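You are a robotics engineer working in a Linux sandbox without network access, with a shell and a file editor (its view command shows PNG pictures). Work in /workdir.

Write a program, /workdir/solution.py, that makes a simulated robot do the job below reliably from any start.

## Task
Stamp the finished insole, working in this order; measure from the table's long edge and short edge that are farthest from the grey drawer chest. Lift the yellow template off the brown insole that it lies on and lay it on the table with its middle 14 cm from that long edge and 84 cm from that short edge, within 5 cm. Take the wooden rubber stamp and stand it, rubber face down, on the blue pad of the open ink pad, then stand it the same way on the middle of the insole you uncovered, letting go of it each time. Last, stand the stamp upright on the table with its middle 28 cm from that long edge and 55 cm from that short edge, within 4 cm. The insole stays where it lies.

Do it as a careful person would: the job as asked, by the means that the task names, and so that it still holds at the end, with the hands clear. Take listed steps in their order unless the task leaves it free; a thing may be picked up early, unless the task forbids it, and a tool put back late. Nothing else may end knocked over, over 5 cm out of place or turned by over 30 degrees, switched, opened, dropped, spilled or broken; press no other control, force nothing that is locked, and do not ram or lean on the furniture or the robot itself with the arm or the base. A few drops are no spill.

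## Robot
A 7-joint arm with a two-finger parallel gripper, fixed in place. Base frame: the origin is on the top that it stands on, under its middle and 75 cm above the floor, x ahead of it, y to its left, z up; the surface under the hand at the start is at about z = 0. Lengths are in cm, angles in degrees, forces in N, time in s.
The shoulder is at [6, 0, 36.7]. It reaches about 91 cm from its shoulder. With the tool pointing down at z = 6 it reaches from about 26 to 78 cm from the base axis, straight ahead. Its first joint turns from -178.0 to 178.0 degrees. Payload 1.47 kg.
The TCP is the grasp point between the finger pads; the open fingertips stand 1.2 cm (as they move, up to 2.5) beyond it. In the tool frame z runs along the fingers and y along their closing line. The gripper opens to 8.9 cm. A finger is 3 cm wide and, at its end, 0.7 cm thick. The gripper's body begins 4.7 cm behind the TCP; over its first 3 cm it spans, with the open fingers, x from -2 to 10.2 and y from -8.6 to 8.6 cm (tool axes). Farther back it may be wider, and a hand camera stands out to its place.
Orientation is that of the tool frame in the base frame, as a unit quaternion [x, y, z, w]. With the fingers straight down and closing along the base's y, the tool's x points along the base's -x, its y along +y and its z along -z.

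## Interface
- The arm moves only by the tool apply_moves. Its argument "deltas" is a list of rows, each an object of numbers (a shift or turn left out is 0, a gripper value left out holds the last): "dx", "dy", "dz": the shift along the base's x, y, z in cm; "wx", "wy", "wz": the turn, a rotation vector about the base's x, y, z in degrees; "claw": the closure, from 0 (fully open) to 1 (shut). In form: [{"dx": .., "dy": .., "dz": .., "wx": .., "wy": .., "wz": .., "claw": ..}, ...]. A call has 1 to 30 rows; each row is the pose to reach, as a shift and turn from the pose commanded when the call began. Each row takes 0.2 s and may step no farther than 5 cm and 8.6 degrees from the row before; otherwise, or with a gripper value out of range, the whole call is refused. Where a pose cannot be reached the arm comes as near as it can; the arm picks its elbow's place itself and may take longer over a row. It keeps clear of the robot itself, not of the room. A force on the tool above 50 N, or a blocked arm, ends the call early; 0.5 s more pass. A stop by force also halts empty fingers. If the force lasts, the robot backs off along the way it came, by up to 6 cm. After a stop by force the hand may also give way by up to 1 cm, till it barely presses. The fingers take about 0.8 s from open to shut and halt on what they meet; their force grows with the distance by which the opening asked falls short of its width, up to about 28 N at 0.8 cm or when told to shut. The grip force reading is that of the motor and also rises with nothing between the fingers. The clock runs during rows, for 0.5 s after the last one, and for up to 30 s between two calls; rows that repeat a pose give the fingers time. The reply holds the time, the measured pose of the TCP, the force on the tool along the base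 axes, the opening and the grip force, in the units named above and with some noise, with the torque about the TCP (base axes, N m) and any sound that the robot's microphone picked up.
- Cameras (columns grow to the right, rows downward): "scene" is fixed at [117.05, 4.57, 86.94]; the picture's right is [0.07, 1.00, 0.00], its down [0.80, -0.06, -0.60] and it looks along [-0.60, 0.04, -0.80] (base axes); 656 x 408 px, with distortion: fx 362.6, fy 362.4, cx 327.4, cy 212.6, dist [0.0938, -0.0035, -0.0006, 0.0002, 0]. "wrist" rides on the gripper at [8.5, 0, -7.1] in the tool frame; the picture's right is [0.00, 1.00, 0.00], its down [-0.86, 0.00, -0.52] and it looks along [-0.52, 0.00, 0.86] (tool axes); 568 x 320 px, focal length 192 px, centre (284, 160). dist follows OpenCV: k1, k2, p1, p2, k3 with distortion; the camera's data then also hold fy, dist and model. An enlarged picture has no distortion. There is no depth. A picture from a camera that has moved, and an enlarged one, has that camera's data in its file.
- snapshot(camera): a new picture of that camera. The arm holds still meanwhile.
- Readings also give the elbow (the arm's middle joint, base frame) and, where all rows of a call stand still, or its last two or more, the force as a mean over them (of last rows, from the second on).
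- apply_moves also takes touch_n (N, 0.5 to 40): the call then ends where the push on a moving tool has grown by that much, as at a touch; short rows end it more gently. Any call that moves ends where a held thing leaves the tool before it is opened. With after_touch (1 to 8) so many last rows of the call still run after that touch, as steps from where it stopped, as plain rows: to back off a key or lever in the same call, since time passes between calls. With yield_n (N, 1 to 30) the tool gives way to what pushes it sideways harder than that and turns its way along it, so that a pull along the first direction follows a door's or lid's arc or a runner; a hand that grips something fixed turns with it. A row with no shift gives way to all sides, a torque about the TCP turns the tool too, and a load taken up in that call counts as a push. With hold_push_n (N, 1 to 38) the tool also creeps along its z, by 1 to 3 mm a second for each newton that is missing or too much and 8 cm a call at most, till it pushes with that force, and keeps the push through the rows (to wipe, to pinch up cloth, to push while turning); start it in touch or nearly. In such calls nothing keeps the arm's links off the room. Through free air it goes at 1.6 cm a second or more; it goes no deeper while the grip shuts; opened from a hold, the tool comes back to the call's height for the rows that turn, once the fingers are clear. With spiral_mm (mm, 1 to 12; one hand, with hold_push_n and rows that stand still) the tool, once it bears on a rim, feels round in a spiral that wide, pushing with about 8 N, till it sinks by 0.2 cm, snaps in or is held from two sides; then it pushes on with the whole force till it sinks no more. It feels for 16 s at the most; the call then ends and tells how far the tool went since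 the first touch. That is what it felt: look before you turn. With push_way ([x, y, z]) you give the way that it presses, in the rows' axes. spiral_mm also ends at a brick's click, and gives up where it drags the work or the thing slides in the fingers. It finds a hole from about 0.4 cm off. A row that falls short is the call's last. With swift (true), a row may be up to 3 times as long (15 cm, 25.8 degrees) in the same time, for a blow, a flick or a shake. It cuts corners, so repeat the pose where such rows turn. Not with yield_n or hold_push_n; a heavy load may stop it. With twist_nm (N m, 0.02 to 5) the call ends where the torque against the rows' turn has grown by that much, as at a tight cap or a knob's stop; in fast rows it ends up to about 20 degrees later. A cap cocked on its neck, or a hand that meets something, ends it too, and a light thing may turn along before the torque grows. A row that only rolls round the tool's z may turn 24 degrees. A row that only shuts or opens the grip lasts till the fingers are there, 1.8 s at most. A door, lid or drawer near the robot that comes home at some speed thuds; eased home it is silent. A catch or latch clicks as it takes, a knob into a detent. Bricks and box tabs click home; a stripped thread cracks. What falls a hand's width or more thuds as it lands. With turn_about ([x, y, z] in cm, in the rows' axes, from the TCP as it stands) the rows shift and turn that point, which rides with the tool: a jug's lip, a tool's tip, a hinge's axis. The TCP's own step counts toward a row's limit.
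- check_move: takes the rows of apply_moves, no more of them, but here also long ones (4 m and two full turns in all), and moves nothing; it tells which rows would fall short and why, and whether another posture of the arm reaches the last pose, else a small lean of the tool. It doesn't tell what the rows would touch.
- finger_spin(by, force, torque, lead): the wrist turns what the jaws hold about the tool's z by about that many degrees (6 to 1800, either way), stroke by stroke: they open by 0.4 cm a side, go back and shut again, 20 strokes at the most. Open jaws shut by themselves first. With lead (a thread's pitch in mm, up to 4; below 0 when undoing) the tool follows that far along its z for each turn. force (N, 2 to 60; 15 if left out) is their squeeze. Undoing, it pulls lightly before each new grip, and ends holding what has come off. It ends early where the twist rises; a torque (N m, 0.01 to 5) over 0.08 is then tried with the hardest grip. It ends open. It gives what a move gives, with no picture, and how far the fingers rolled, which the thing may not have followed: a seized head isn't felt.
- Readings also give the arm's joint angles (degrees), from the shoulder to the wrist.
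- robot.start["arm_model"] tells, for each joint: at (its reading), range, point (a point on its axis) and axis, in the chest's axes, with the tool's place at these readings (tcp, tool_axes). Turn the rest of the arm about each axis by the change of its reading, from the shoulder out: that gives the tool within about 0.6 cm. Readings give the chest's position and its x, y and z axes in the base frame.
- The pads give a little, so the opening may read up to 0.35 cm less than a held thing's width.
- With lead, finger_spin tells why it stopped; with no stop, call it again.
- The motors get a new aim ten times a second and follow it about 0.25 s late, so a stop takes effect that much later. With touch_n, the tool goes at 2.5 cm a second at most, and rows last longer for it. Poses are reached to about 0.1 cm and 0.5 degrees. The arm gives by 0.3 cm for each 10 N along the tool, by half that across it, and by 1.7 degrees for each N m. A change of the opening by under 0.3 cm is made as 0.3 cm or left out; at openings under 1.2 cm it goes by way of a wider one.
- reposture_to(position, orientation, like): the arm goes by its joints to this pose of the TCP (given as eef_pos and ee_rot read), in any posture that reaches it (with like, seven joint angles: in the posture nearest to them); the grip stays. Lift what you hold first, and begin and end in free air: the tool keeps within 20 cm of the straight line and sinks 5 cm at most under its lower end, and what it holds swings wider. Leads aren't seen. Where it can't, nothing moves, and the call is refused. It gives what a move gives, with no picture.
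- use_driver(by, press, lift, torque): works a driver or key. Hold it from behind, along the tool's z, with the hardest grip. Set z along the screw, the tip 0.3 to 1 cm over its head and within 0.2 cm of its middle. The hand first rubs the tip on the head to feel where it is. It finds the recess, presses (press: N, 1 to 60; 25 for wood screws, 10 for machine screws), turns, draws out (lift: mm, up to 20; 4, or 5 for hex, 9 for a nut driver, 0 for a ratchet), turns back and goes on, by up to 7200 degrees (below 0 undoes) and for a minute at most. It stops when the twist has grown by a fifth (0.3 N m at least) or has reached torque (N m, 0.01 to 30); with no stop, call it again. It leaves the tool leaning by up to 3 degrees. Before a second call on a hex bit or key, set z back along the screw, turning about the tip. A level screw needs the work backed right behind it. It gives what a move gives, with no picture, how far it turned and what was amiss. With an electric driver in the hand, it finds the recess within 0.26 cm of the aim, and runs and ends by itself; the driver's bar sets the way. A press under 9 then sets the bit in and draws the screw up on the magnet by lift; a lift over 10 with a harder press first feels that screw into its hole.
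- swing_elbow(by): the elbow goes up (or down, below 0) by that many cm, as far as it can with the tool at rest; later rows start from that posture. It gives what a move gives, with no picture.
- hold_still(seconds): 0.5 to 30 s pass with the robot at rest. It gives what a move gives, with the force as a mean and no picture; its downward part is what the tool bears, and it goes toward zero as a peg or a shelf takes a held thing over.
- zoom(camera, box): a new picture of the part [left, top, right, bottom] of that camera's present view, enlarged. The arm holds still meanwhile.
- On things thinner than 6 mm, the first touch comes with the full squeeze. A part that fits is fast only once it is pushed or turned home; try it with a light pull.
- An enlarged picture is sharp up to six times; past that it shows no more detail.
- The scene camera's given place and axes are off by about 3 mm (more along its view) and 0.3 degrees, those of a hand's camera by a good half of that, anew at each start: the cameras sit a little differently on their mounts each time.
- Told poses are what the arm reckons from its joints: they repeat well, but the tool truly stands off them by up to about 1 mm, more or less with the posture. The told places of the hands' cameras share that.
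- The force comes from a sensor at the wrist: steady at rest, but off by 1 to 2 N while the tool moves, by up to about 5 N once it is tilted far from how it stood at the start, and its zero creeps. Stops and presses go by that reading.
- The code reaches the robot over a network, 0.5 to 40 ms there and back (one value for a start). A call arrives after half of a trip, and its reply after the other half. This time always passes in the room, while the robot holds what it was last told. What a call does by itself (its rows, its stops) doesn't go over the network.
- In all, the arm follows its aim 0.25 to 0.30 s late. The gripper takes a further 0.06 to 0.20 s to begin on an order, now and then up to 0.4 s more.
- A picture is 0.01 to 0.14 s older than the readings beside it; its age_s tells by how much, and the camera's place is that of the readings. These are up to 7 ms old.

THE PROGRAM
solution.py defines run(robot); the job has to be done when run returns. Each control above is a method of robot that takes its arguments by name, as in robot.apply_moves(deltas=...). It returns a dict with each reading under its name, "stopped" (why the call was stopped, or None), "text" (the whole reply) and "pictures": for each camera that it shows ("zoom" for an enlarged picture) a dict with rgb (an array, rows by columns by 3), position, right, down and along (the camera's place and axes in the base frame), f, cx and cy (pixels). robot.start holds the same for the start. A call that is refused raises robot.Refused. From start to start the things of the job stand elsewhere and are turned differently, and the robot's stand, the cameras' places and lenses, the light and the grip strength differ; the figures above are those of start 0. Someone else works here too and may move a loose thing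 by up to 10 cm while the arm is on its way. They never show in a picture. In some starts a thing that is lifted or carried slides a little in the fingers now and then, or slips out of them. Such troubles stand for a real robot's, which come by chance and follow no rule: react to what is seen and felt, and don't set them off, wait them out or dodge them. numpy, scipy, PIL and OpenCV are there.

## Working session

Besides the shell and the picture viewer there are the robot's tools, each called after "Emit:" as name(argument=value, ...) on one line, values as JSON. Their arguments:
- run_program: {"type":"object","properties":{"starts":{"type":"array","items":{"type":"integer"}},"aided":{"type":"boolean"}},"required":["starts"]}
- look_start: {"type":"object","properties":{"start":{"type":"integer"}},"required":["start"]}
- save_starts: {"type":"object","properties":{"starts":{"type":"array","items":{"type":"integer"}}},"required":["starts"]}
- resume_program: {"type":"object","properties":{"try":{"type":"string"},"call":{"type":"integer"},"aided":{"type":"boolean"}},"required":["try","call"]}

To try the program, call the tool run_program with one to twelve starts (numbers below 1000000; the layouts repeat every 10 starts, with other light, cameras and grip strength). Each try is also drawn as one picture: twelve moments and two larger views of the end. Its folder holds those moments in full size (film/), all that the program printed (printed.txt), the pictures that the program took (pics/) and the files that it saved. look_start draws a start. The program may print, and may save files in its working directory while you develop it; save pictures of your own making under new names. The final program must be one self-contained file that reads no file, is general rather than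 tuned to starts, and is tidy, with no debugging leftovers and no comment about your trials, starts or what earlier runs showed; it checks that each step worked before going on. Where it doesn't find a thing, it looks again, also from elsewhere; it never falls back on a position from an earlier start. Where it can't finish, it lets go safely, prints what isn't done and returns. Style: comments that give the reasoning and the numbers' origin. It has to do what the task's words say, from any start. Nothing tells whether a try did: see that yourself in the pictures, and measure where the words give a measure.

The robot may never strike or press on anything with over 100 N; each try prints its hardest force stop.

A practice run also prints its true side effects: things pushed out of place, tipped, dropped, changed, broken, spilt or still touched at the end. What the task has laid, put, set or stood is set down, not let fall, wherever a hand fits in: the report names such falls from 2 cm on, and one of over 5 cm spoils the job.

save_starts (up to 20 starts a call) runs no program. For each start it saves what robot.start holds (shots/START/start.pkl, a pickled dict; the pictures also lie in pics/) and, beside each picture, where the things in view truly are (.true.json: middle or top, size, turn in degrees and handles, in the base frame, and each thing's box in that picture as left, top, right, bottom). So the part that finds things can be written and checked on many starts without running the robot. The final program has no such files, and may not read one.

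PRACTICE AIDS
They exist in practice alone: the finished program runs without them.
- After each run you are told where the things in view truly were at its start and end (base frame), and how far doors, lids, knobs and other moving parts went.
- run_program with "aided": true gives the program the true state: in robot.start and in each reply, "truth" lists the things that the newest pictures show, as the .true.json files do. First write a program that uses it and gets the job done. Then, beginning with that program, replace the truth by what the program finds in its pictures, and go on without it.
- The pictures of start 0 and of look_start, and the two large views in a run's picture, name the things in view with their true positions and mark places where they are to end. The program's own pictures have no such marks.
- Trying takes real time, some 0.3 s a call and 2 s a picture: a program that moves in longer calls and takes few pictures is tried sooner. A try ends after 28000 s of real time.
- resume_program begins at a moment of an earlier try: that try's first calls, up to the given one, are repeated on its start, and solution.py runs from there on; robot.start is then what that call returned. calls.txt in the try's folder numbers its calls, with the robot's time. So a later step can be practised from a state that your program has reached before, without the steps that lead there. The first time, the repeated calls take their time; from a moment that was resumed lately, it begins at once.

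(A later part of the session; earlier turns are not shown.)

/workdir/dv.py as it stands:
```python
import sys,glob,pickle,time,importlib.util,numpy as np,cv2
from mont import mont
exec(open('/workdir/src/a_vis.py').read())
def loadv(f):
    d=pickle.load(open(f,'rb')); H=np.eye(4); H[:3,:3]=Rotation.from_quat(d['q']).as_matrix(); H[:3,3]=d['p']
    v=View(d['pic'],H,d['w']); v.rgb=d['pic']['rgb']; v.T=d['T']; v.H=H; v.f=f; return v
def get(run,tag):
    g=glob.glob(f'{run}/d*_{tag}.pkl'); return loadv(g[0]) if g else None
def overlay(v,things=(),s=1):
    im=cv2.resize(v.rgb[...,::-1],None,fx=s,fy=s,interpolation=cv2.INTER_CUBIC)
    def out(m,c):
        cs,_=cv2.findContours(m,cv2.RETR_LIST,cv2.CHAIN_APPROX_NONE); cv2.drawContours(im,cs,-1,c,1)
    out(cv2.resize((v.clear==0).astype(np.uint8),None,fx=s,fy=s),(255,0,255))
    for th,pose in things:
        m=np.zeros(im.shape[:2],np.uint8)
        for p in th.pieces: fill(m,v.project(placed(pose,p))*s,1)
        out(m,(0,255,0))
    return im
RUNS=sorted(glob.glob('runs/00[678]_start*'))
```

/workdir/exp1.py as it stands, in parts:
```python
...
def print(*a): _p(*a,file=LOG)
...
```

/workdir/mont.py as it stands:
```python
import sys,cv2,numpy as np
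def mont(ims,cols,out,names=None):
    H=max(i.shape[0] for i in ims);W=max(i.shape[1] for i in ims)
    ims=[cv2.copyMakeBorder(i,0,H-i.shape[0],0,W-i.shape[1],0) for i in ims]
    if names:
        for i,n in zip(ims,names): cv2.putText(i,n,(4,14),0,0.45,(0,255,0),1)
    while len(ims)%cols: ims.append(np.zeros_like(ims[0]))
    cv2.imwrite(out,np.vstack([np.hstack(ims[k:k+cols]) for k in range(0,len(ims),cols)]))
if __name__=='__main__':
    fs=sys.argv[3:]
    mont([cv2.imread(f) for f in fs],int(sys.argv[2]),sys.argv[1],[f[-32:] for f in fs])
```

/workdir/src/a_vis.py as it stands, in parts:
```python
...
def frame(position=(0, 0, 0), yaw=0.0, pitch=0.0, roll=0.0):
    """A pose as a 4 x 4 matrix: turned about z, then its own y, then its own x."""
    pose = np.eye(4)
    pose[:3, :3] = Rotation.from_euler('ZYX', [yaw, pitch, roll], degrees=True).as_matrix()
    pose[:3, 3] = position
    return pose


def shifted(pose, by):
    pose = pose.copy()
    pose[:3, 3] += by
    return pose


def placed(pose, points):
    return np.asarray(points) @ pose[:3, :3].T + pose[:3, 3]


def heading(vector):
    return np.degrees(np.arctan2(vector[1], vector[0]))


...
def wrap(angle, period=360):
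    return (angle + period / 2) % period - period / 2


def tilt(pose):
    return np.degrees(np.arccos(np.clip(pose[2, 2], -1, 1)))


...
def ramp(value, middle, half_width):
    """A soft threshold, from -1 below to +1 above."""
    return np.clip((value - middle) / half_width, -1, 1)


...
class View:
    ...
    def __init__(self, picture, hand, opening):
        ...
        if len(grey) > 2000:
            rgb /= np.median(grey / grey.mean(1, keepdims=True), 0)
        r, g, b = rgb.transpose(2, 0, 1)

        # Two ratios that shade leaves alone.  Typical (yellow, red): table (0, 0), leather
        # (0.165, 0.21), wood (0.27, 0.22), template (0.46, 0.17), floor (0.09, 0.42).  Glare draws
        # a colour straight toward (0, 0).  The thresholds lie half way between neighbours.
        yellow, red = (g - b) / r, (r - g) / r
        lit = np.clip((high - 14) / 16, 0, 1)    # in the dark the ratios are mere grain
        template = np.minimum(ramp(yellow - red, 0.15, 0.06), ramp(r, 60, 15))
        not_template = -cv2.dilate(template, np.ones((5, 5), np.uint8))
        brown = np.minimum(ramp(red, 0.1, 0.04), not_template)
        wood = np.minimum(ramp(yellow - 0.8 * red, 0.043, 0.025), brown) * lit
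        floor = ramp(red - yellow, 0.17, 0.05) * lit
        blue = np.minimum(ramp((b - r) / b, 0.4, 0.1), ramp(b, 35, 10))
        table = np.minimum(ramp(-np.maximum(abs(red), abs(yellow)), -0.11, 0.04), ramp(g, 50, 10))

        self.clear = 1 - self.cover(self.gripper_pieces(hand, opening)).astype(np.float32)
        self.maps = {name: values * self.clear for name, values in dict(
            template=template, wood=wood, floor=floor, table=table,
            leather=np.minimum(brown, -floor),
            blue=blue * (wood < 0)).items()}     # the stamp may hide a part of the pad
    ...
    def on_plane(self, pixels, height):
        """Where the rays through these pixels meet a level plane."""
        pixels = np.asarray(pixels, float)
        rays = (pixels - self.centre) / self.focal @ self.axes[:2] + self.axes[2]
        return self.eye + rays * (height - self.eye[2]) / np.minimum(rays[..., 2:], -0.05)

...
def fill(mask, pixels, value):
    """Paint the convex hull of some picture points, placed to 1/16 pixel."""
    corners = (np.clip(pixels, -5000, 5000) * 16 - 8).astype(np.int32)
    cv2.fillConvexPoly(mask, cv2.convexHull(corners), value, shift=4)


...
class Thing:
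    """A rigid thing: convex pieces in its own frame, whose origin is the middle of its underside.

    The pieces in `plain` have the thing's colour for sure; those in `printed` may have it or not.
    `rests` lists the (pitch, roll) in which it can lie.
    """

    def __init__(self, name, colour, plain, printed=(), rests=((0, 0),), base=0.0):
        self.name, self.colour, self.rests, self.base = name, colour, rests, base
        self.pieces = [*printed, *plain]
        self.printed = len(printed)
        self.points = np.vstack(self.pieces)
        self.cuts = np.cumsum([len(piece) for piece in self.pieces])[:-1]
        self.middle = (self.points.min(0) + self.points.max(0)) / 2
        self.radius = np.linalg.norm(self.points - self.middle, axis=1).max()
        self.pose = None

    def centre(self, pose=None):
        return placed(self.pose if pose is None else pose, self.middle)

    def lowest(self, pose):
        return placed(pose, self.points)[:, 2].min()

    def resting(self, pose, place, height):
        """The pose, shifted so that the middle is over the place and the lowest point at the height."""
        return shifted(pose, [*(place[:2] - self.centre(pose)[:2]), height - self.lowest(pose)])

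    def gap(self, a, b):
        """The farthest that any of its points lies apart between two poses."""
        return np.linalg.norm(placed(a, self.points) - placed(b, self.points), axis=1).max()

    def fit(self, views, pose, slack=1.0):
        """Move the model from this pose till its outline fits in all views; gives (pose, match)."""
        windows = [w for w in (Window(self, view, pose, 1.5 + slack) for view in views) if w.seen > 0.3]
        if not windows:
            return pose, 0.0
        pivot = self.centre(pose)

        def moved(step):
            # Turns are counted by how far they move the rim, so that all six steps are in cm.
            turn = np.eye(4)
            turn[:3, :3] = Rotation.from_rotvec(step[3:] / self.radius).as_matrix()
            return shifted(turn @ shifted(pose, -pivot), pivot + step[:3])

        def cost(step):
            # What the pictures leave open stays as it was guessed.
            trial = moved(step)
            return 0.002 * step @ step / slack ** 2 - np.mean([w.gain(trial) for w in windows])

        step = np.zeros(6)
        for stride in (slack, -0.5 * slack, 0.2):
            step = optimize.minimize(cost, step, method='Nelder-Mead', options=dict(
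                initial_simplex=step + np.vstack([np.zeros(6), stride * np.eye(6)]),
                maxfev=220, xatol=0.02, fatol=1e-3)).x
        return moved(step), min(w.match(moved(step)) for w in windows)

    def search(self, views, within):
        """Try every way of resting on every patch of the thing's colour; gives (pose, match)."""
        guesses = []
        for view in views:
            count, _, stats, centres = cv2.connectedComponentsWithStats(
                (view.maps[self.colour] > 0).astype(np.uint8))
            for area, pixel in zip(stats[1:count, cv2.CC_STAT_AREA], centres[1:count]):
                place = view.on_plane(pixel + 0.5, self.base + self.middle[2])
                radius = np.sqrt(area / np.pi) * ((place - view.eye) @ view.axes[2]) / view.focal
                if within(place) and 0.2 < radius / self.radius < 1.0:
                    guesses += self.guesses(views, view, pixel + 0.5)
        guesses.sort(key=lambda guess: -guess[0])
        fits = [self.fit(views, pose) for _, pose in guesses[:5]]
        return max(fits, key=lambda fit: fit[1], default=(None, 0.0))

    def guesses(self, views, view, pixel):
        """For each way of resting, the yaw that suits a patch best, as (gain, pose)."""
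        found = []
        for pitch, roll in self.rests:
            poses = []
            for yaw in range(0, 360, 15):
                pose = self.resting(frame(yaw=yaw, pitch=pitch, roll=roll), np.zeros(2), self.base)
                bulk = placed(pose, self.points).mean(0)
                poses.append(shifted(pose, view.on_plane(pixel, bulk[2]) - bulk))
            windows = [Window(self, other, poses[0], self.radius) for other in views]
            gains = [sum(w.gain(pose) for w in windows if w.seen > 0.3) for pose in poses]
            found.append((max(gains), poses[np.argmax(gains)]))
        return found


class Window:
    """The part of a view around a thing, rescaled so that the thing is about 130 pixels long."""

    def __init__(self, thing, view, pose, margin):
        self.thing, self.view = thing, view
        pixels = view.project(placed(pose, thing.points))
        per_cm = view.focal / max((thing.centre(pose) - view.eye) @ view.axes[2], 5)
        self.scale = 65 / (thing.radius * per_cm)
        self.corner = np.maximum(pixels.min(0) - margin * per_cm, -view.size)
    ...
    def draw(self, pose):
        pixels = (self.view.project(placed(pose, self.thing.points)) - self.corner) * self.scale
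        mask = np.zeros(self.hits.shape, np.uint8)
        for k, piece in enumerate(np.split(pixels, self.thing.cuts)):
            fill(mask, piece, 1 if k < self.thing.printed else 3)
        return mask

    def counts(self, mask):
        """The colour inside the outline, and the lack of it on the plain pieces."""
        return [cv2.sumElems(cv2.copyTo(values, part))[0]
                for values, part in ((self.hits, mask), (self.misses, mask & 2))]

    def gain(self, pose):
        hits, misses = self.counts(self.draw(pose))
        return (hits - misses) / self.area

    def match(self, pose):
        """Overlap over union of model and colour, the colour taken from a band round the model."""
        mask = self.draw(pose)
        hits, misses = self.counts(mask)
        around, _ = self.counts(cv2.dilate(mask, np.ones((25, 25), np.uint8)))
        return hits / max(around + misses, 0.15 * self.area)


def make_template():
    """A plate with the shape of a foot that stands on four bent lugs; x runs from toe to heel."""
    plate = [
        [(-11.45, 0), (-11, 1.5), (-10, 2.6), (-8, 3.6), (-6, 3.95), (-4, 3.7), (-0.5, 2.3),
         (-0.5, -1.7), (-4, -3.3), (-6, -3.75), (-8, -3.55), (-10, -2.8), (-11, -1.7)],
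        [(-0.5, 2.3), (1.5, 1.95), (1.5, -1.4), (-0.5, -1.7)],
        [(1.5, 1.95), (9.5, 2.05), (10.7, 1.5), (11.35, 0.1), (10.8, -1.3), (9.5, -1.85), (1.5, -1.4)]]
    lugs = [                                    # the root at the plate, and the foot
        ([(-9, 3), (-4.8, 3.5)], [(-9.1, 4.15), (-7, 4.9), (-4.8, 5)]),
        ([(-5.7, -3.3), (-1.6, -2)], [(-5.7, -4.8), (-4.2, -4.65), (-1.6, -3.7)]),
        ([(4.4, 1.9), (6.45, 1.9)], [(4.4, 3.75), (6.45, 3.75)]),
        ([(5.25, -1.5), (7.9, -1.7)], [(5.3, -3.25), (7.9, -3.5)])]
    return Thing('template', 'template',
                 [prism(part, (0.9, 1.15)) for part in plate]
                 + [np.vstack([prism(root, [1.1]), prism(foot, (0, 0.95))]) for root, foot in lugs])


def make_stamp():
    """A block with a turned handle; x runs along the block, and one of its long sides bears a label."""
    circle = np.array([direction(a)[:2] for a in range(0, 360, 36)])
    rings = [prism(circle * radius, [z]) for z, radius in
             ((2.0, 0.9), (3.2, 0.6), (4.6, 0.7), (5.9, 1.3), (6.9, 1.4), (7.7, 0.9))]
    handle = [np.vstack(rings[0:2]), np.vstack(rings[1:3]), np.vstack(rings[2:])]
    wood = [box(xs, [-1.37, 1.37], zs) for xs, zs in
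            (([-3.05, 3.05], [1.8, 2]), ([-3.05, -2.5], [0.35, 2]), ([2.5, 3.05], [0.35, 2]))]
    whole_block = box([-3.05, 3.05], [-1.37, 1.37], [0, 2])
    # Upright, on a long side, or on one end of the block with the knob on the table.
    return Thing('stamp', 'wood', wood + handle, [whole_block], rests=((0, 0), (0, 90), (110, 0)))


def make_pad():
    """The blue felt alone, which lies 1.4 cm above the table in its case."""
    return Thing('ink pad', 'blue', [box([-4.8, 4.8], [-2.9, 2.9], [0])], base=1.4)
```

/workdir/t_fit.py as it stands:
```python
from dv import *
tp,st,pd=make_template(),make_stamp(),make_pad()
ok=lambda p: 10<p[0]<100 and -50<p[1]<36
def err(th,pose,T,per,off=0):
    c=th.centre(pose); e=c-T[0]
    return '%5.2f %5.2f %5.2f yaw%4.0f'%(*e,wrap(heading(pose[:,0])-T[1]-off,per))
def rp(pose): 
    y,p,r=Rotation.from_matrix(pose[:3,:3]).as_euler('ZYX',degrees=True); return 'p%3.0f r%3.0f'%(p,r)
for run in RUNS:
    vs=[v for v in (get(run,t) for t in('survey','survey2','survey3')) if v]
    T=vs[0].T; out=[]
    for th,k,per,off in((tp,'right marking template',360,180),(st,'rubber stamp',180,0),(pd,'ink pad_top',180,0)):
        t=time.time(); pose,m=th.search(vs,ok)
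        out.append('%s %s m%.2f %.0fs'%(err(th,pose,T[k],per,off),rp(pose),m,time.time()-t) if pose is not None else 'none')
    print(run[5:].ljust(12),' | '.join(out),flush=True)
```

View /workdir/view/m1.png

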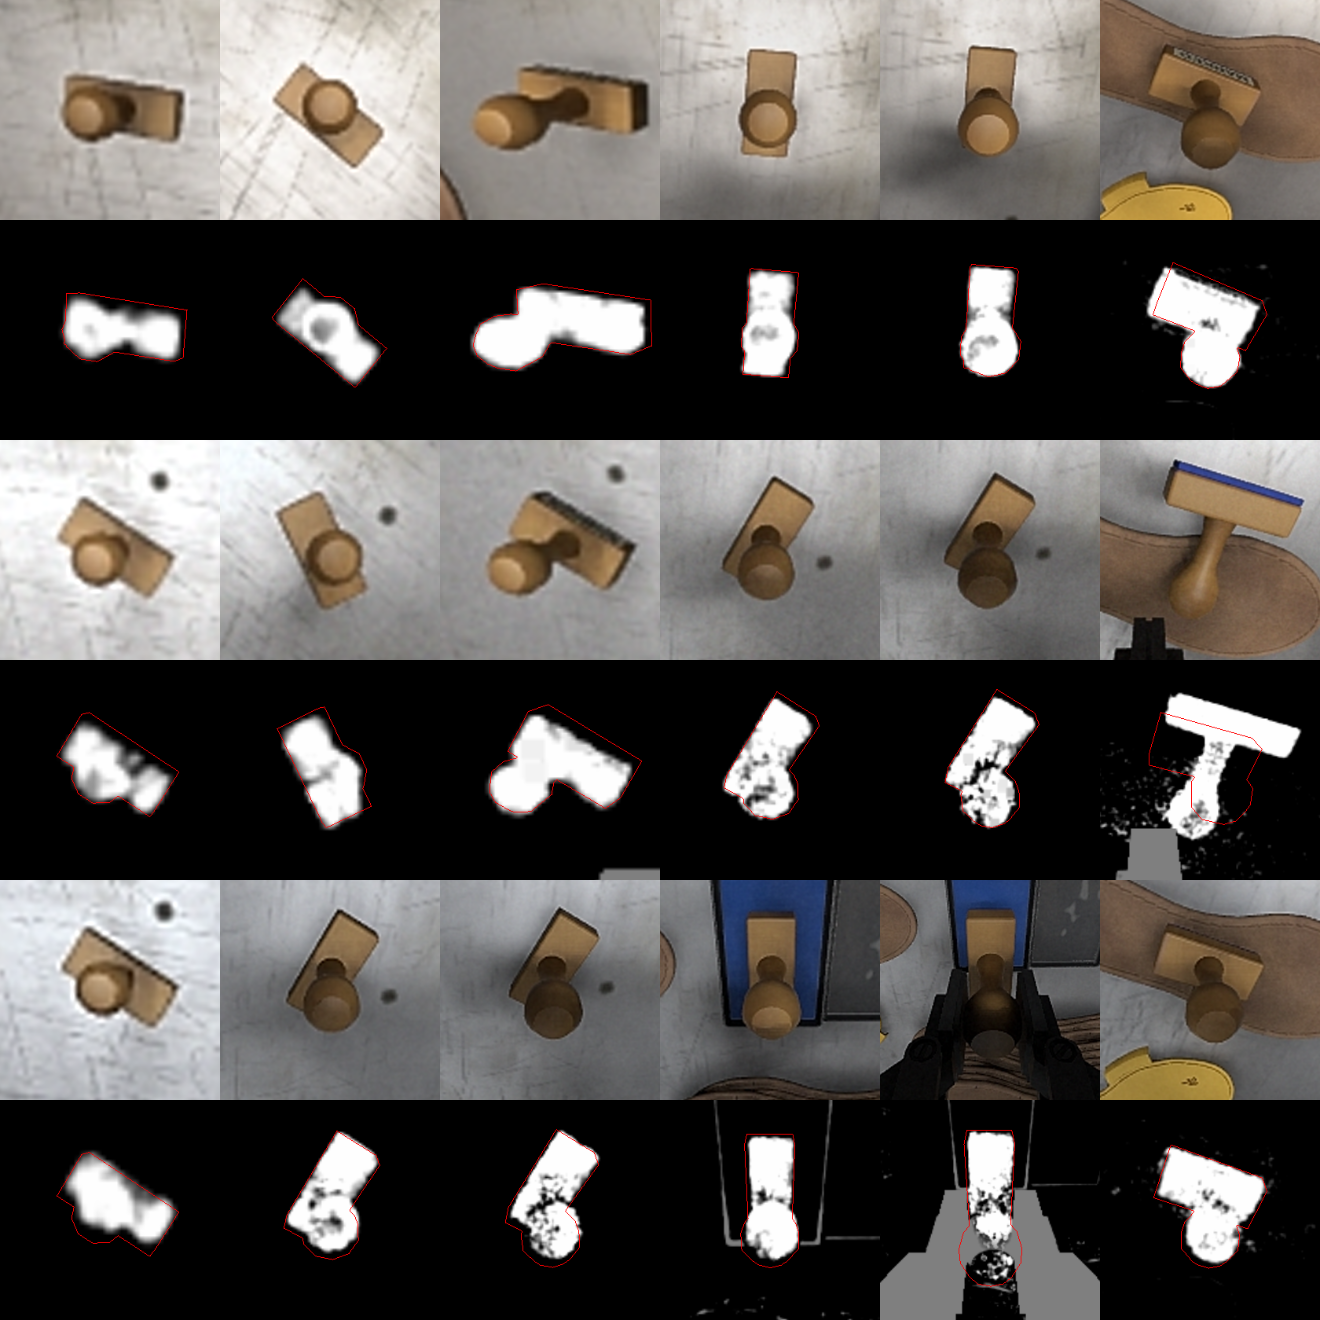

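```bash
cd /workdir; python3 - <<'E'
s=open('src/a_vis.py').read()
s=s.replace("""        wood = np.minimum(ramp(yellow - 0.8 * red, 0.043, 0.025), brown) * lit
""","""        yellower = np.maximum(ramp(yellow - 0.8 * red, 0.043, 0.025), ramp(yellow, 0.215, 0.03))
        wood = np.minimum(yellower, brown) * lit
""").replace("lit = np.clip((high - 14) / 16, 0, 1) ","lit = np.clip((high - 20) / 16, 0, 1) ")
open('src/a_vis.py','w').write(s)
E
cat > t_fit2.py <<'E'
from dv import *
tp,st,pd=make_template(),make_stamp(),make_pad()
rng=np.random.default_rng(0)
def show(pose,T,m):
    c=st.centre(pose); e=c-T[0]
    return '%5.2f %5.2f %5.2f y%3.0f t%2.0f/%-3d m%.2f'%(*e,wrap(heading(pose[:,0])-T[1],180),tilt(pose),T[2],m)
for run in RUNS:
    out=[]
    for k in range(3):
        vs=[get(run,t+str(k)) for t in('slook','shover')]
        if not vs[1]: continue
        T=vs[1].T['rubber stamp']
        if T[2]<10:
            p0=frame(T[0]-[0,0,3.85]+rng.normal(0,0.4,3),T[1]+rng.normal(0,8))
            pose,m=st.fit(vs,p0)
        else: pose,m=st.search(vs,lambda p:np.linalg.norm(p-T[0])<15)
        out.append(show(pose,T,m))
    print(run[5:].ljust(12),' | '.join(out),flush=True)
print('held')
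for run in RUNS:
    out=[]
    for t in('sheld0','scarry0','sheld1','scarry1'):
        v=get(run,t)
        if not v: continue
        T=v.T['rubber stamp']
        p0=frame(v.H[:3,3]-[0,0,6.7],T[1])
        pose,m=st.fit([v],p0)
        out.append(show(pose,T,m)+' g%.1f'%st.gap(pose,p0))
    print(run[5:].ljust(12),' | '.join(out),flush=True)
E
python3 t_fit2.py
```

```text
006_start3   -0.68  0.13 -1.91 y -0 t 3/0   m0.96 | -1.36  0.26 -2.00 y -1 t 2/0   m0.88 | -0.38  0.03 -0.30 y  0 t 4/4   m0.97
007_start0   -0.37 -0.04 -1.06 y  0 t 1/0   m0.96 | -0.79  0.16 -1.31 y  1 t 5/0   m0.93 | -0.97 -0.41 -2.29 y -4 t 8/6   m0.88
007_start1   -0.06 -0.09 -1.03 y  2 t 1/0   m0.96 | -0.29 -0.07 -1.12 y  1 t 3/0   m0.89 |  0.22  0.04 -0.18 y -1 t 3/4   m0.97
007_start2   -0.43 -0.67 -1.41 y  1 t 3/0   m0.94 | -0.84 -0.57 -1.00 y  1 t 1/0   m0.89 |  0.10 -0.50  0.11 y -0 t 3/4   m0.97
007_start4   -0.51  0.06 -1.15 y  1 t 3/0   m0.94 | -0.28  0.13 -0.71 y -1 t 2/0   m0.92 | -0.21  0.12 -0.02 y -1 t 5/4   m0.99
007_start5   
007_start6   -0.04 -0.11 -1.16 y -1 t 2/0   m0.91 | -0.80  0.03 -1.77 y  1 t 1/0   m0.87 | -0.15 -0.14 -0.53 y  1 t 2/4   m0.98
008_start10  -0.06  0.14 -0.78 y  1 t 1/0   m0.85 | -0.49  0.13 -1.41 y  2 t 5/0   m0.93 | -0.12  0.05 -1.31 y  0 t 7/5   m0.87
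008_start11  -0.18  0.23 -0.25 y  2 t 3/0   m0.93 | -4.91  0.43 -1.69 y 64 t83/111 m0.67 | -2.47 -1.28 -2.82 y 57 t23/112 m0.67
008_start12  -0.30 -0.17 -1.15 y -1 t 3/0   m0.95 | -0.98 -0.27 -1.82 y  1 t 2/0   m0.92 | -0.12 -0.19 -0.32 y -1 t 5/4   m0.99
008_start13   0.15 -0.00 -0.78 y  0 t 1/0   m0.96 | -0.53 -0.00 -1.44 y -1 t 1/0   m0.88 |  0.13  0.06 -0.36 y -0 t 5/4   m0.98
008_start14  -0.39  0.05 -1.40 y  0 t 3/0   m0.94 | -0.44  0.15 -1.03 y -1 t 3/0   m0.93 | -0.11  0.20 -0.18 y -0 t 5/4   m0.99
008_start15  -0.13 -0.09 -0.43 y  0 t 0/0   m0.95 | -0.80 -0.09 -1.23 y  2 t 1/0   m0.89 | -0.87 -0.33 -2.16 y -5 t 9/6   m0.89
008_start5    0.03  0.13 -0.09 y  1 t 0/0   m0.96 | -0.59  0.14 -1.23 y  3 t 1/0   m0.91 | -0.19  0.17 -1.13 y -0 t 8/5   m0.92
008_start7   -0.27 -0.21 -1.62 y  1 t 3/0   m0.88 | -0.51  0.03 -1.04 y -0 t 2/0   m0.92 | -0.41 -0.19 -1.88 y -4 t 8/5   m0.88
008_start8   -0.01  0.27 -0.89 y -3 t 2/0   m0.91 | -0.20  0.31 -0.65 y -4 t 5/0   m0.87 |  0.14  0.30 -0.05 y -0 t 6/4   m0.98
008_start9   -0.27 -0.20 -1.10 y  3 t 1/0   m0.93 | -0.94 -0.11 -1.32 y -1 t 1/0   m0.86 | -0.12 -0.17 -0.16 y  0 t 3/4   m0.97
held
006_start3   -0.13  0.13 -0.67 y -2 t11/0   m0.96 g1.4 | -0.28  0.31 -0.16 y -0 t 7/1   m0.96 g0.9 | -0.63  0.02 -1.22 y -2 t14/1   m0.91 g2.4 | -0.11  0.34 -0.27 y  1 t 5/1   m0.98 g0.7
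007_start0   -0.26 -0.01 -0.35 y -1 t 4/1   m0.94 g0.7 | -0.22  0.14 -0.05 y  0 t 5/0   m0.97 g0.5 | -0.13 -0.23 -0.63 y -2 t14/0   m0.91 g1.7 | -0.25 -0.18 -0.86 y -2 t12/0   m0.91 g1.9
007_start1    0.16 -0.18 -0.50 y -5 t 9/1   m0.92 g1.1 | -0.01  0.12 -0.47 y -3 t 3/1   m0.97 g0.6 |  0.19 -0.25 -0.99 y  0 t15/0   m0.95 g2.0 | -0.29 -0.25 -0.16 y  2 t 5/1   m0.99 g0.7
007_start2   -0.07 -0.61 -0.33 y  3 t 5/1   m0.95 g0.9 | -0.26 -0.52 -0.04 y  3 t 5/1   m0.97 g1.1 | -0.09 -0.74 -0.63 y  1 t14/1   m0.98 g1.8 | -0.28 -0.06 -0.03 y  1 t 5/1   m0.98 g0.7
007_start4   -0.36 -0.10 -0.42 y -2 t 7/1   m0.96 g0.9 | -0.25 -0.44 -0.56 y -3 t 4/0   m0.96 g1.0 | -0.38  0.28 -0.48 y  3 t 3/0   m0.94 g0.9 | -0.09 -0.08 -0.27 y  0 t11/0   m0.90 g1.0
007_start5   
007_start6    0.27 -0.28 -0.57 y  2 t 6/0   m0.96 g1.1 |  0.06 -0.39 -0.22 y  1 t 8/0   m0.98 g1.0 |  0.04 -0.21 -1.08 y  1 t14/0   m0.97 g2.0 |  0.17 -0.09 -0.24 y -0 t 4/3   m0.98 g0.5
008_start10  -0.11 -0.05 -0.46 y -1 t 5/0   m0.90 g0.8 | -0.24  0.14 -0.46 y -0 t 2/0   m0.95 g0.6 | -0.14 -0.17 -1.08 y -3 t11/0   m0.91 g1.7 | -0.21 -0.15 -1.11 y -4 t10/0   m0.90 g1.7
008_start11   0.40  0.35  1.09 y -2 t 9/6   m0.88 g2.4 | -2.34 -2.35 -1.37 y 22 t20/61  m0.73 g4.4 | -4.20  2.97 -1.23 y -4 t37/110 m0.15 g8.1 | -1.55 -5.18  0.72 y  7 t32/110 m0.05 g7.7
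008_start12  -0.10 -0.31 -0.23 y  1 t 3/0   m0.97 g0.4 | -0.14 -0.28 -0.01 y  2 t 3/0   m0.97 g0.6 | -0.11 -0.38 -0.74 y  1 t13/1   m0.96 g1.8 |  0.08  0.06  0.27 y  1 t 5/1   m0.98 g0.6
008_start13   0.25 -0.17 -0.29 y  1 t 6/0   m0.95 g0.9 | -0.10 -0.04 -0.10 y  1 t 2/0   m0.97 g0.3 | -0.02 -0.10 -1.11 y  1 t11/0   m0.97 g1.7 |  0.29  0.22 -0.02 y  2 t 3/0   m0.98 g0.5
008_start14  -0.09  0.36 -0.70 y -2 t 7/1   m0.97 g1.1 | -0.14 -0.34 -0.62 y -4 t 5/1   m0.93 g1.1 | -0.03  0.36 -0.48 y  4 t12/1   m0.93 g1.9 |  0.26  0.38 -0.21 y  2 t13/1   m0.91 g1.9
008_start15  -0.17 -0.10 -0.22 y -1 t 4/1   m0.95 g0.4 | -0.18 -0.35 -0.22 y -2 t 4/0   m0.91 g0.7 | -0.32 -0.09 -1.08 y -2 t11/1   m0.94 g2.0 |  0.13  0.17 -0.30 y  1 t 1/1   m0.98 g0.4
008_start5   -0.00 -0.02 -0.21 y -1 t 6/0   m0.95 g0.6 | -0.09 -0.26 -0.34 y -0 t 1/0   m0.97 g0.4 | -0.20  0.03 -0.98 y -2 t10/1   m0.93 g1.7 |  0.11  0.40 -0.23 y  0 t 1/1   m0.98 g0.5
008_start7    0.59 -0.24  0.62 y  0 t13/4   m0.91 g3.0 |  0.12 -0.42  0.24 y -2 t 8/10  m0.96 g3.2 | -0.29 -0.28 -1.06 y  2 t11/0   m0.91 g1.8 |  0.20  0.44 -0.66 y  2 t 0/0   m0.99 g0.9
008_start8    0.02  0.24 -0.50 y -2 t 5/0   m0.96 g0.7 | -0.15  0.20 -0.33 y -2 t 5/0   m0.96 g0.6 | -0.04  0.60 -0.81 y  1 t10/0   m0.91 g1.6 |  0.09  0.18 -0.37 y  2 t 6/0   m0.95 g0.7
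008_start9   -0.04 -0.18 -0.71 y -1 t 8/1   m0.96 g1.1 | -0.11 -0.39 -0.35 y  0 t 4/0   m0.98 g0.7 | -0.25 -0.47 -0.43 y  2 t11/0   m0.91 g1.3 |  0.02  0.01 -0.22 y -1 t 5/1   m0.98 g0.7
```

```bash
cd /workdir; python3 - <<'E'
s=open('src/a_vis.py').read()
s=s.replace('''    `rests` lists the (pitch, roll) in which it can lie.
    """

    def __init__(self, name, colour, plain, printed=(), rests=((0, 0),), base=0.0):
        self.name, self.colour, self.rests, self.base = name, colour, rests, base
''','''    `rests` lists the (pitch, roll) in which it can lie, `base` is the height that it is taken to
    rest at, and `firmness` tells how much overlap it takes to give up a cm of (height, tilt).
    """

    def __init__(self, name, colour, plain, firmness, printed=(), rests=((0, 0),), base=0.0):
        self.name, self.colour, self.firmness, self.rests, self.base = name, colour, firmness, rests, base
''')
a=s.index("    def fit(self"); b=s.index("    def search(self")
s=s[:a]+'''    def fit(self, views, pose):
        """Move the model from this pose till its outline fits in all views; gives (pose, match)."""
        windows = [w for w in (Window(self, view, pose, 2.5) for view in views) if w.seen > 0.3]
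        if not windows:
            return pose, 0.0
        pivot = self.centre(pose)

        def moved(step):
            # Turns are counted by how far they move the rim, so that all six steps are in cm.
            turn = np.eye(4)
            turn[:3, :3] = Rotation.from_rotvec(step[3:] / self.radius).as_matrix()
            trial = shifted(turn @ shifted(pose, -pivot), pivot + step[:3])
            return shifted(trial, [0, 0, self.base + step[2] - self.lowest(trial)])

        def cost(step):
            # An outline tells little of depth and tilt: these stay as guessed unless the views insist.
            doubt = np.hypot([step[2], np.hypot(step[3], step[4])], 0.2) @ self.firmness
            trial = moved(step)
            return doubt + 0.001 * step @ step - np.mean([w.gain(trial) for w in windows])

        step = np.zeros(6)
        for stride in (1.0, -0.5, 0.25):
            simplex = np.vstack([np.zeros(6), stride * np.diag([1, 1, 0.4, 0.6, 0.6, 1])])
            step = optimize.minimize(cost, step, method='Nelder-Mead', options=dict(
                initial_simplex=step + simplex, maxfev=220, xatol=0.02, fatol=1e-3)).x
        return moved(step), min(w.match(moved(step)) for w in windows)

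'''+s[b:]
s=s.replace("for root, foot in lugs])","for root, foot in lugs],\n                 firmness=(0.05, 0.0))")
s=s.replace("wood + handle, [whole_block], rests=","wood + handle, firmness=(0.07, 0.02), printed=[whole_block],\n                 rests=")
s=s.replace("[0])], base=1.4)","[0])], firmness=(1, 1), base=1.4)")
open('src/a_vis.py','w').write(s)
E
cat > t_fit2.py <<'E'
from dv import *
tp,st,pd=make_template(),make_stamp(),make_pad()
rng=np.random.default_rng(0)
def show(pose,T,m):
    c=st.centre(pose); e=c-T[0]
    return '%5.2f %5.2f %5.2f y%3.0f t%2.0f/%-3d m%.2f'%(*e,wrap(heading(pose[:,0])-T[1],180),tilt(pose),T[2],m)
for run in RUNS:
    out=[]
    for k in range(3):
        vs=[get(run,t+str(k)) for t in('slook','shover')]
        if not vs[1]: continue
        T=vs[1].T['rubber stamp']; st.base=[0,1.4,0.7][k]
        if T[2]<10:
            p0=frame(T[0]-[0,0,3.85]+rng.normal(0,0.4,3),T[1]+rng.normal(0,8))
            pose,m=st.fit(vs,p0)
        else: st.base=0; pose,m=st.search(vs,lambda p:np.linalg.norm(p-T[0])<15)
        out.append(show(pose,T,m))
    print(run[5:].ljust(12),' | '.join(out),flush=True)
print('template')
for run in RUNS:
    out=[]
    allv=[v for v in (get(run,t) for t in('survey','survey2','survey3','tlook','thover')) if v]
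    if len(allv)<3: continue
    p0,m=tp.search(allv[:-2],lambda p:10<p[0]<100 and p[1]<36)
    for vs in (allv,allv[-2:],allv[-1:]):
        pose,m=tp.fit(vs,p0)
        y,p,r=Rotation.from_matrix(pose[:3,:3]).as_euler('ZYX',degrees=True)
        out.append('%.2f %.2f %.2f y%.1f p%4.1f r%4.1f m%.2f'%(*placed(pose,[5.85,0.25,0]),y,p,r,m))
    print(run[5:].ljust(12),' | '.join(out),flush=True)
E
python3 t_fit2.py
```

```text
006_start3   -0.25  0.22 -0.20 y -0 t 2/0   m0.87 | -0.32  0.30  0.04 y  0 t 6/0   m0.81 | -0.18  0.11  0.07 y  1 t 4/4   m0.96
007_start0   -0.17  0.02 -0.27 y  1 t 1/0   m0.93 | -0.24  0.14 -0.19 y  3 t 0/0   m0.88 | -0.29 -0.24 -0.78 y -7 t 3/6   m0.83
007_start1    0.34  0.03 -0.05 y  1 t 3/0   m0.92 |  0.14 -0.12 -0.17 y  1 t 5/0   m0.84 |  0.37  0.09  0.08 y -1 t 4/4   m0.96
007_start2   -0.14 -0.60 -0.24 y  1 t 0/0   m0.89 | -0.36 -0.59 -0.05 y  3 t 3/0   m0.85 |  0.11 -0.51  0.09 y -1 t 3/4   m0.97
007_start4   -0.24  0.08 -0.17 y  1 t 0/0   m0.90 | -0.02  0.11 -0.07 y -2 t 1/0   m0.90 | -0.09  0.15  0.20 y -0 t 5/4   m0.98
007_start5   
007_start6    0.17 -0.11 -0.17 y -2 t 3/0   m0.86 |  0.00  0.00 -0.03 y  1 t 5/0   m0.81 |  0.09 -0.04 -0.06 y  2 t 2/4   m0.96
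008_start10   0.08  0.17 -0.14 y  1 t 1/0   m0.83 |  0.03  0.13 -0.21 y  4 t 1/0   m0.87 |  0.07  0.10 -0.76 y -5 t 4/5   m0.85
008_start11  -0.05  0.24  0.02 y  3 t 3/0   m0.92 | -3.08 -0.39  0.49 y-25 t 9/111 m0.59 | -0.20 -0.50  1.25 y 82 t17/112 m0.43
008_start12  -0.04 -0.16 -0.19 y  0 t 0/0   m0.91 | -0.19 -0.22 -0.04 y  1 t 3/0   m0.86 |  0.14 -0.12  0.11 y  1 t 4/4   m0.98
008_start13   0.27  0.03 -0.21 y  0 t 1/0   m0.94 |  0.04 -0.06 -0.14 y  0 t 3/0   m0.84 |  0.37  0.14  0.13 y -0 t 4/4   m0.98
008_start14  -0.10  0.09 -0.24 y  1 t 0/0   m0.88 | -0.00  0.17 -0.14 y -2 t 1/0   m0.89 |  0.05  0.25  0.13 y -0 t 5/4   m0.98
008_start15  -0.05 -0.10 -0.12 y  1 t 1/0   m0.94 | -0.38 -0.08 -0.28 y  1 t 2/0   m0.85 | -0.20 -0.14 -0.77 y -7 t 3/6   m0.85
008_start5    0.05  0.13 -0.02 y  1 t 0/0   m0.96 | -0.13  0.10 -0.08 y  5 t 3/0   m0.87 |  0.04  0.31 -0.54 y -5 t 6/5   m0.90
008_start7    0.08 -0.15 -0.18 y -1 t 4/0   m0.80 |  0.23 -0.03  0.52 y -3 t 7/0   m0.85 |  0.06  0.02 -0.80 y -6 t 5/5   m0.85
008_start8    0.12  0.30 -0.16 y -3 t 3/0   m0.88 |  0.13  0.28  0.06 y -7 t 6/0   m0.84 |  0.26  0.34  0.20 y -1 t 5/4   m0.97
008_start9   -0.06 -0.14 -0.16 y  3 t 2/0   m0.89 | -0.25 -0.16 -0.07 y  1 t 5/0   m0.81 | -0.06 -0.13 -0.02 y -1 t 3/4   m0.97
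template
006_start3   40.56 29.53 0.07 y108.4 p 0.7 r-2.3 m0.93 | 40.43 29.55 0.16 y108.5 p 0.7 r-3.7 m0.97 | 40.43 29.54 0.14 y108.6 p 0.4 r-3.2 m0.97
007_start0   40.65 29.54 0.14 y108.5 p 0.7 r-3.4 m0.95 | 40.56 29.64 0.20 y108.6 p 1.7 r-2.7 m0.97 | 40.60 29.52 0.17 y108.6 p 2.1 r-3.0 m0.98
007_start1   40.53 28.95 0.05 y108.2 p 0.7 r-1.1 m0.95 | 40.50 28.96 0.12 y108.2 p 1.1 r-1.7 m0.97 | 40.54 28.99 0.02 y107.7 p 2.0 r-0.5 m0.97
007_start2   40.39 29.05 0.20 y108.4 p 2.0 r-3.2 m0.96 | 40.37 29.08 0.25 y108.5 p 2.2 r-3.4 m0.97 | 40.37 29.11 0.05 y108.7 p 2.1 r-0.6 m0.97
007_start4   40.66 29.39 0.25 y108.2 p 1.8 r-4.3 m0.97 | 40.63 29.51 0.42 y108.2 p 2.5 r-5.4 m0.96 | 40.56 29.26 0.22 y108.8 p 2.6 r-2.9 m0.98
007_start5   40.84 29.22 0.28 y108.1 p 1.2 r-4.9 m0.96 | 40.74 29.33 0.33 y108.3 p 2.4 r-5.0 m0.96 | 40.73 29.26 0.21 y108.2 p 2.8 r-3.3 m0.98
007_start6   40.76 29.04 0.13 y108.4 p 1.0 r-3.0 m0.95 | 40.66 29.12 0.10 y108.5 p 1.8 r-1.7 m0.97 | 40.82 29.11 0.06 y107.7 p 2.7 r-0.9 m0.97
008_start10  40.92 29.28 0.33 y108.2 p 1.0 r-6.4 m0.89 | 40.80 29.34 0.20 y108.0 p 2.1 r-4.0 m0.96 | 40.75 29.22 0.29 y108.0 p 2.0 r-4.5 m0.97
008_start11  40.88 29.48 0.35 y108.1 p 1.0 r-6.5 m0.89 | 40.75 29.56 0.21 y108.2 p 2.4 r-3.5 m0.97 | 40.71 29.47 0.20 y108.1 p 1.8 r-2.9 m0.98
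008_start12  40.67 29.04 0.35 y108.0 p 1.3 r-6.2 m0.86 | 40.64 29.08 0.39 y107.9 p 2.1 r-6.5 m0.97 | 40.63 28.95 0.18 y107.7 p 3.0 r-2.4 m0.98
008_start13  40.61 28.94 0.36 y108.2 p 0.8 r-6.3 m0.88 | 40.60 29.13 0.39 y108.3 p 2.2 r-6.2 m0.97 | 40.57 29.12 0.22 y108.1 p 2.3 r-3.8 m0.98
008_start14  40.74 29.36 0.30 y107.9 p 1.0 r-5.6 m0.92 | 40.67 29.36 0.25 y108.0 p 2.4 r-3.9 m0.97 | 40.67 29.30 0.26 y107.9 p 2.1 r-4.0 m0.97
008_start15  40.83 28.97 0.26 y107.8 p 1.0 r-4.6 m0.84 | 40.77 29.10 0.28 y107.9 p 2.0 r-4.4 m0.97 | 40.75 29.03 0.14 y107.7 p 3.1 r-2.3 m0.98
008_start5   40.85 29.17 0.29 y108.2 p 1.8 r-5.1 m0.94 | 40.80 29.28 0.44 y108.4 p 2.3 r-7.0 m0.96 | 40.76 29.23 0.23 y107.6 p 2.3 r-3.9 m0.98
008_start7   40.84 29.02 -0.05 y108.4 p 0.9 r-1.2 m0.61 | 40.69 29.19 0.20 y108.9 p 1.1 r-3.5 m0.96 | 40.72 29.25 0.03 y108.2 p 1.9 r-0.6 m0.97
008_start8   40.93 29.19 0.37 y108.2 p 1.2 r-7.0 m0.94 | 40.81 29.29 0.33 y108.4 p 2.6 r-5.6 m0.97 | 40.84 29.20 0.36 y108.0 p 2.7 r-5.7 m0.98
008_start9   40.62 29.30 0.21 y108.1 p 0.8 r-3.8 m0.70 | 40.55 29.29 0.17 y108.1 p 1.1 r-3.4 m0.97 | 40.49 29.27 0.08 y108.3 p 1.3 r-1.7 m0.97
```

```bash
cd /workdir; cat > t_top.py <<'E'
from dv import *
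st=make_stamp()
ims=[]
for tags in (('slook1','shover1'),('sdone1','sheld1'),('slook2','shover2'),('sdone0',)):
    vs=[get('runs/008_start11',t) for t in tags]; T=vs[-1].T['rubber stamp']
    t=time.time(); pose,m=st.search(vs,lambda p:np.linalg.norm(p-T[0])<15)
    print(tags,T,st.centre(pose).round(2),round(tilt(pose)),round(m,2),round(time.time()-t,1))
    ims+=[overlay(v,[(st,pose)]) for v in vs]
mont(ims,3,'view/m1.png')
E
python3 t_top.py
```

```text
('slook1', 'shover1') (array([42. ,  0.2,  3.8]), -131.0, 111) [38.92 -0.19  4.29] 9 0.59 1.0
('sdone1', 'sheld1') (array([42.1, -0.1,  6.8]), -169.0, 110) [31.44  2.04  1.2 ] 91 0.05 1.0
('slook2', 'shover2') (array([48.3, 18.6,  3.1]), -122.0, 112) [48.1  18.1   4.35] 17 0.43 1.0
('sdone0',) (array([42. ,  0.2,  3.8]), -131.0, 111) [40.14 -0.44  4.38] 15 0.54 0.4
```

View /workdir/view/m1.png

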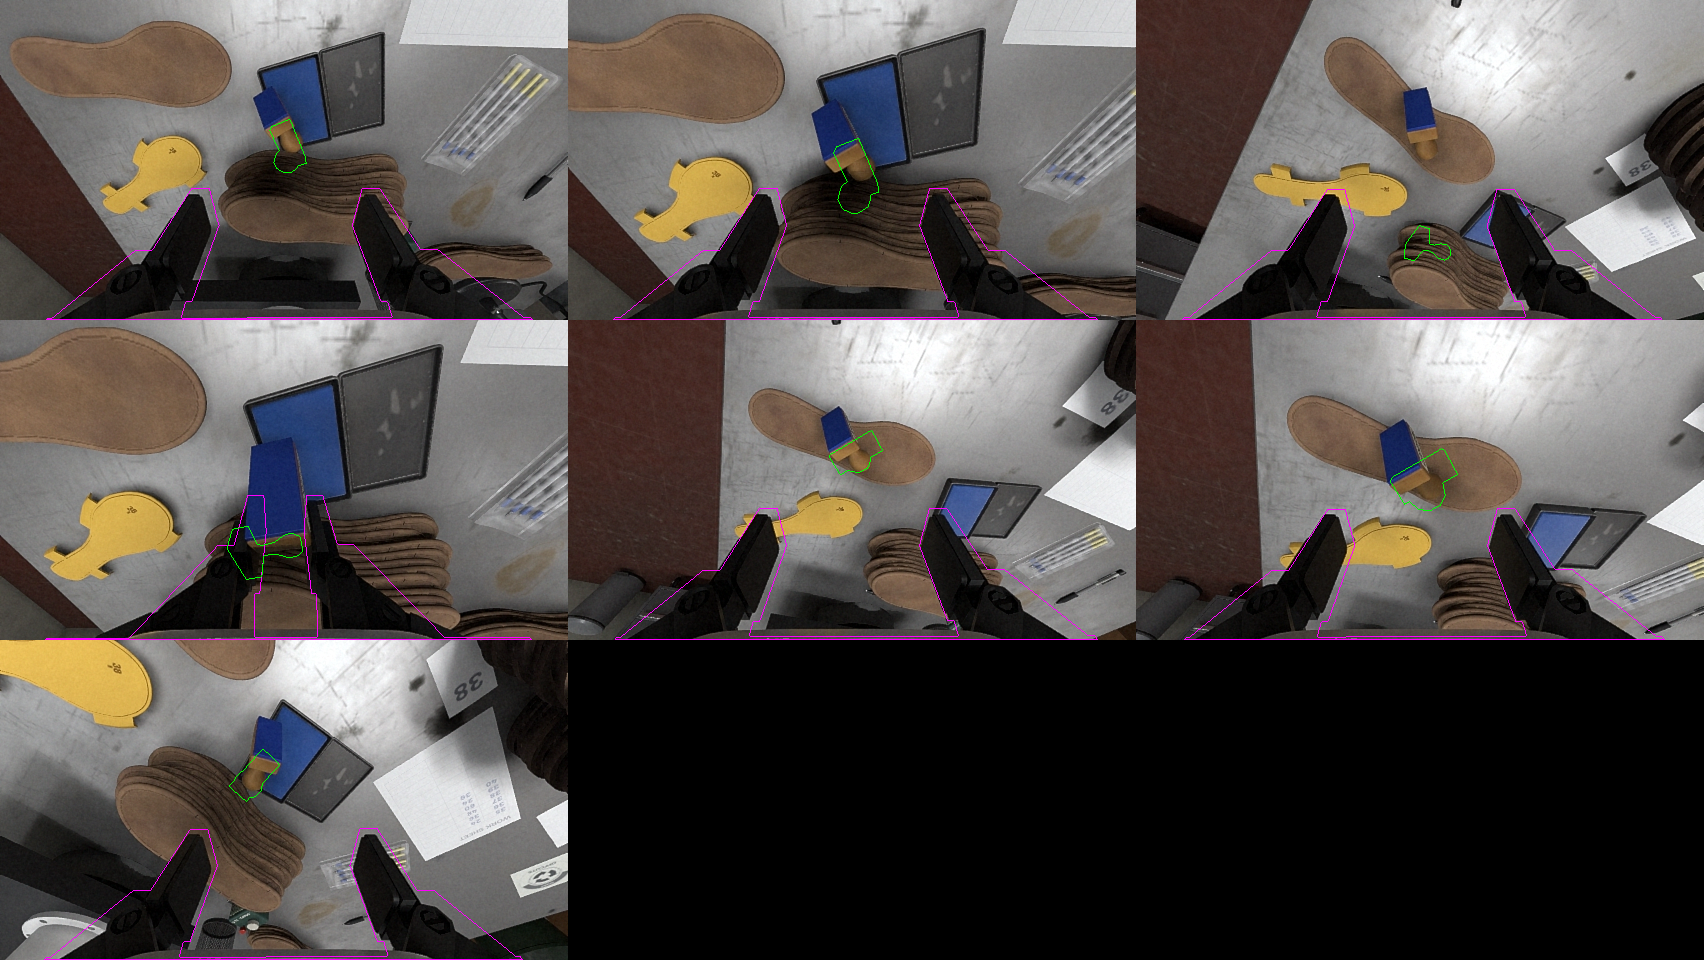

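```bash
cd /workdir; python3 - <<'E'
s=open('src/a_vis.py').read()
s=s.replace('''            fill(mask, piece, 1 if k < self.thing.printed else 3)
        return mask
''','''            fill(mask, piece, 1 if k < self.thing.printed else 3)
        if self.thing.printed and (self.view.eye - pose[:3, 3]) @ pose[:3, 2] < 0:
            fill(mask, pixels[self.thing.points[:, 2] == 0], 0)   # seen from below, the rubber hides the rest
        return mask
''')
a=s.index("    def guesses(self"); b=s.index("class Window")
s=s[:a]+'''    def guesses(self, views, view, pixel):
        """For each way of resting, the two yaws that suit a patch best, as (gain, pose)."""
        place = view.on_plane(pixel, self.base + self.middle[2])
        level = self.resting(frame(), place, self.base)
        own = Window(self, view, level, self.radius)
        windows = [w for w in (Window(self, other, level, self.radius) for other in views) if w.seen > 0.3]
        found = []
        for pitch, roll in self.rests:
            tried = []
            for yaw in range(0, 360, 15):
                pose = self.resting(frame(yaw=yaw, pitch=pitch, roll=roll), place, self.base)
                height = self.centre(pose)[2]
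                pose = shifted(pose, view.on_plane(pixel, height) - view.on_plane(own.centroid(pose), height))
                tried.append((sum(w.gain(pose) for w in windows), pose))
            found += sorted(tried, key=lambda guess: -guess[0])[:2]
        return found


'''+s[b:]
s=s.replace('''    def counts(self, mask):''','''    def centroid(self, pose):
        moments = cv2.moments(self.draw(pose), binaryImage=True)
        return np.array([moments['m10'], moments['m01']]) / max(moments['m00'], 1) / self.scale + self.corner

    def counts(self, mask):''')
s=s.replace("guesses[:5]","guesses[:8]")
open('src/a_vis.py','w').write(s)
E
sed -i "s/(('slook1','shover1'),('sdone1','sheld1'),('slook2','shover2'),('sdone0',))/(('sdone0','slook1','shover1'),('sdone1','slook2','shover2'),('sdone2',))/" t_top.py; python3 t_top.py;  python3 t_fit.py | cut -c1-170
```

```text
('sdone0', 'slook1', 'shover1') (array([42. ,  0.2,  3.8]), -131.0, 111) [40.99  0.12  2.52] 110 0.72 2.9
('sdone1', 'slook2', 'shover2') (array([48.3, 18.6,  3.1]), -122.0, 112) [47.76 18.42  2.36] 113 0.84 4.8
('sdone2',) (array([51.4, 16.5,  1.7]), -84.0, 84) [50.73 16.8   1.3 ] 88 0.86 1.2
006_start3    0.30  0.04 -0.23 yaw   1 p  1 r -2 m0.95 1s | -0.09 -0.02  0.24 yaw   2 p -5 r  3 m0.94 1s |  0.08  0.25  0.00 yaw   0 p  0 r -0 m0.94 0s
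007_start0    0.20 -0.03 -0.10 yaw   1 p  1 r -3 m0.96 0s | -0.02  0.07  0.04 yaw  -3 p  0 r -5 m0.90 1s |  0.12  0.00  0.01 yaw   0 p  0 r -0 m0.92 0s
007_start1    0.06 -0.46 -0.27 yaw  -0 p  1 r -1 m0.96 1s | -0.18 -0.55  0.07 yaw   0 p  0 r -6 m0.86 1s | -0.01 -0.31  0.03 yaw  -0 p  0 r -0 m0.91 0s
007_start2   -0.24 -0.46  0.01 yaw   0 p  2 r -4 m0.97 0s | -1.53 -0.48 -1.44 yaw -12 p 73 r166 m0.88 1s | -0.36 -0.28  0.03 yaw  -1 p  0 r -0 m0.92 0s
007_start4   -0.01 -0.08 -0.05 yaw   0 p  1 r -4 m0.97 1s | -1.08  0.01 -1.21 yaw -11 p 78 r163 m0.90 1s | -0.03 -0.08  0.03 yaw   0 p  0 r  0 m0.92 0s
007_start5    0.14 -0.13 -0.28 yaw  -0 p  1 r -2 m0.97 0s |  0.13 -0.13 -0.01 yaw  -1 p  0 r -3 m0.90 1s |  0.22 -0.21  0.02 yaw   1 p -0 r -0 m0.91 0s
007_start6    0.26 -0.41 -0.21 yaw   0 p  1 r -2 m0.96 0s | -0.95 -1.08 -1.11 yaw  -5 p 82 r-176 m0.87 1s |  0.11 -0.25  0.01 yaw  -0 p  0 r -0 m0.91 0s
008_start10   0.40 -0.08  0.09 yaw   0 p  1 r -6 m0.89 5s |  0.13  0.05 -0.07 yaw   2 p -0 r -1 m0.68 4s |  0.24 -0.07  0.02 yaw  -0 p  0 r -0 m0.88 2s
008_start11   0.24  0.07  0.10 yaw  -0 p  1 r -6 m0.89 4s |  0.06  0.18 -0.14 yaw   2 p  0 r -0 m0.75 5s |  0.10  0.29  0.01 yaw  -1 p  0 r -0 m0.89 2s
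008_start12   0.11 -0.31  0.07 yaw  -0 p  1 r -6 m0.87 5s |  0.03 -0.23 -0.11 yaw   1 p  0 r  1 m0.75 5s | -0.12 -0.13  0.02 yaw  -0 p  0 r  0 m0.89 2s
008_start13  -0.04 -0.42 -0.03 yaw   0 p  1 r -5 m0.88 5s | -0.00 -0.21 -0.05 yaw   2 p -1 r  1 m0.93 4s | -0.07 -0.29  0.01 yaw   0 p  0 r  0 m0.91 2s
008_start14   0.13 -0.06  0.02 yaw   0 p  1 r -5 m0.93 3s |  0.13  0.07 -0.07 yaw   2 p -1 r  1 m0.76 4s |  0.05  0.14  0.02 yaw   2 p  0 r  0 m0.90 1s
008_start15   0.15 -0.48  0.01 yaw  -0 p  1 r -6 m0.85 5s | -0.04 -0.39 -0.16 yaw  -1 p  0 r  0 m0.79 5s |  0.06 -0.28  0.02 yaw   0 p  0 r -0 m0.89 3s
008_start5    0.16 -0.14  0.08 yaw   0 p  2 r -5 m0.95 4s |  0.17  0.01 -0.03 yaw  -0 p -0 r  0 m0.86 4s |  0.26 -0.12  0.04 yaw  -1 p  0 r  0 m0.89 2s
008_start7    0.33 -0.46 -0.30 yaw   0 p  1 r -1 m0.62 4s | -0.00 -0.09 -0.22 yaw  -5 p -0 r -1 m0.68 5s |  0.35 -0.12  0.01 yaw   0 p  0 r  0 m0.92 2s
008_start8    0.38 -0.09  0.08 yaw   1 p  1 r -7 m0.95 4s |  0.28  0.12  0.06 yaw  -2 p -3 r  1 m0.81 4s |  0.09 -0.08  0.02 yaw  -0 p  0 r -0 m0.88 2s
008_start9    0.11 -0.15 -0.03 yaw  -0 p  2 r -5 m0.72 5s | -0.26 -0.15 -0.12 yaw   1 p  0 r -2 m0.85 3s | -0.02  0.14  0.02 yaw  -1 p  0 r -0 m0.93 1s
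```

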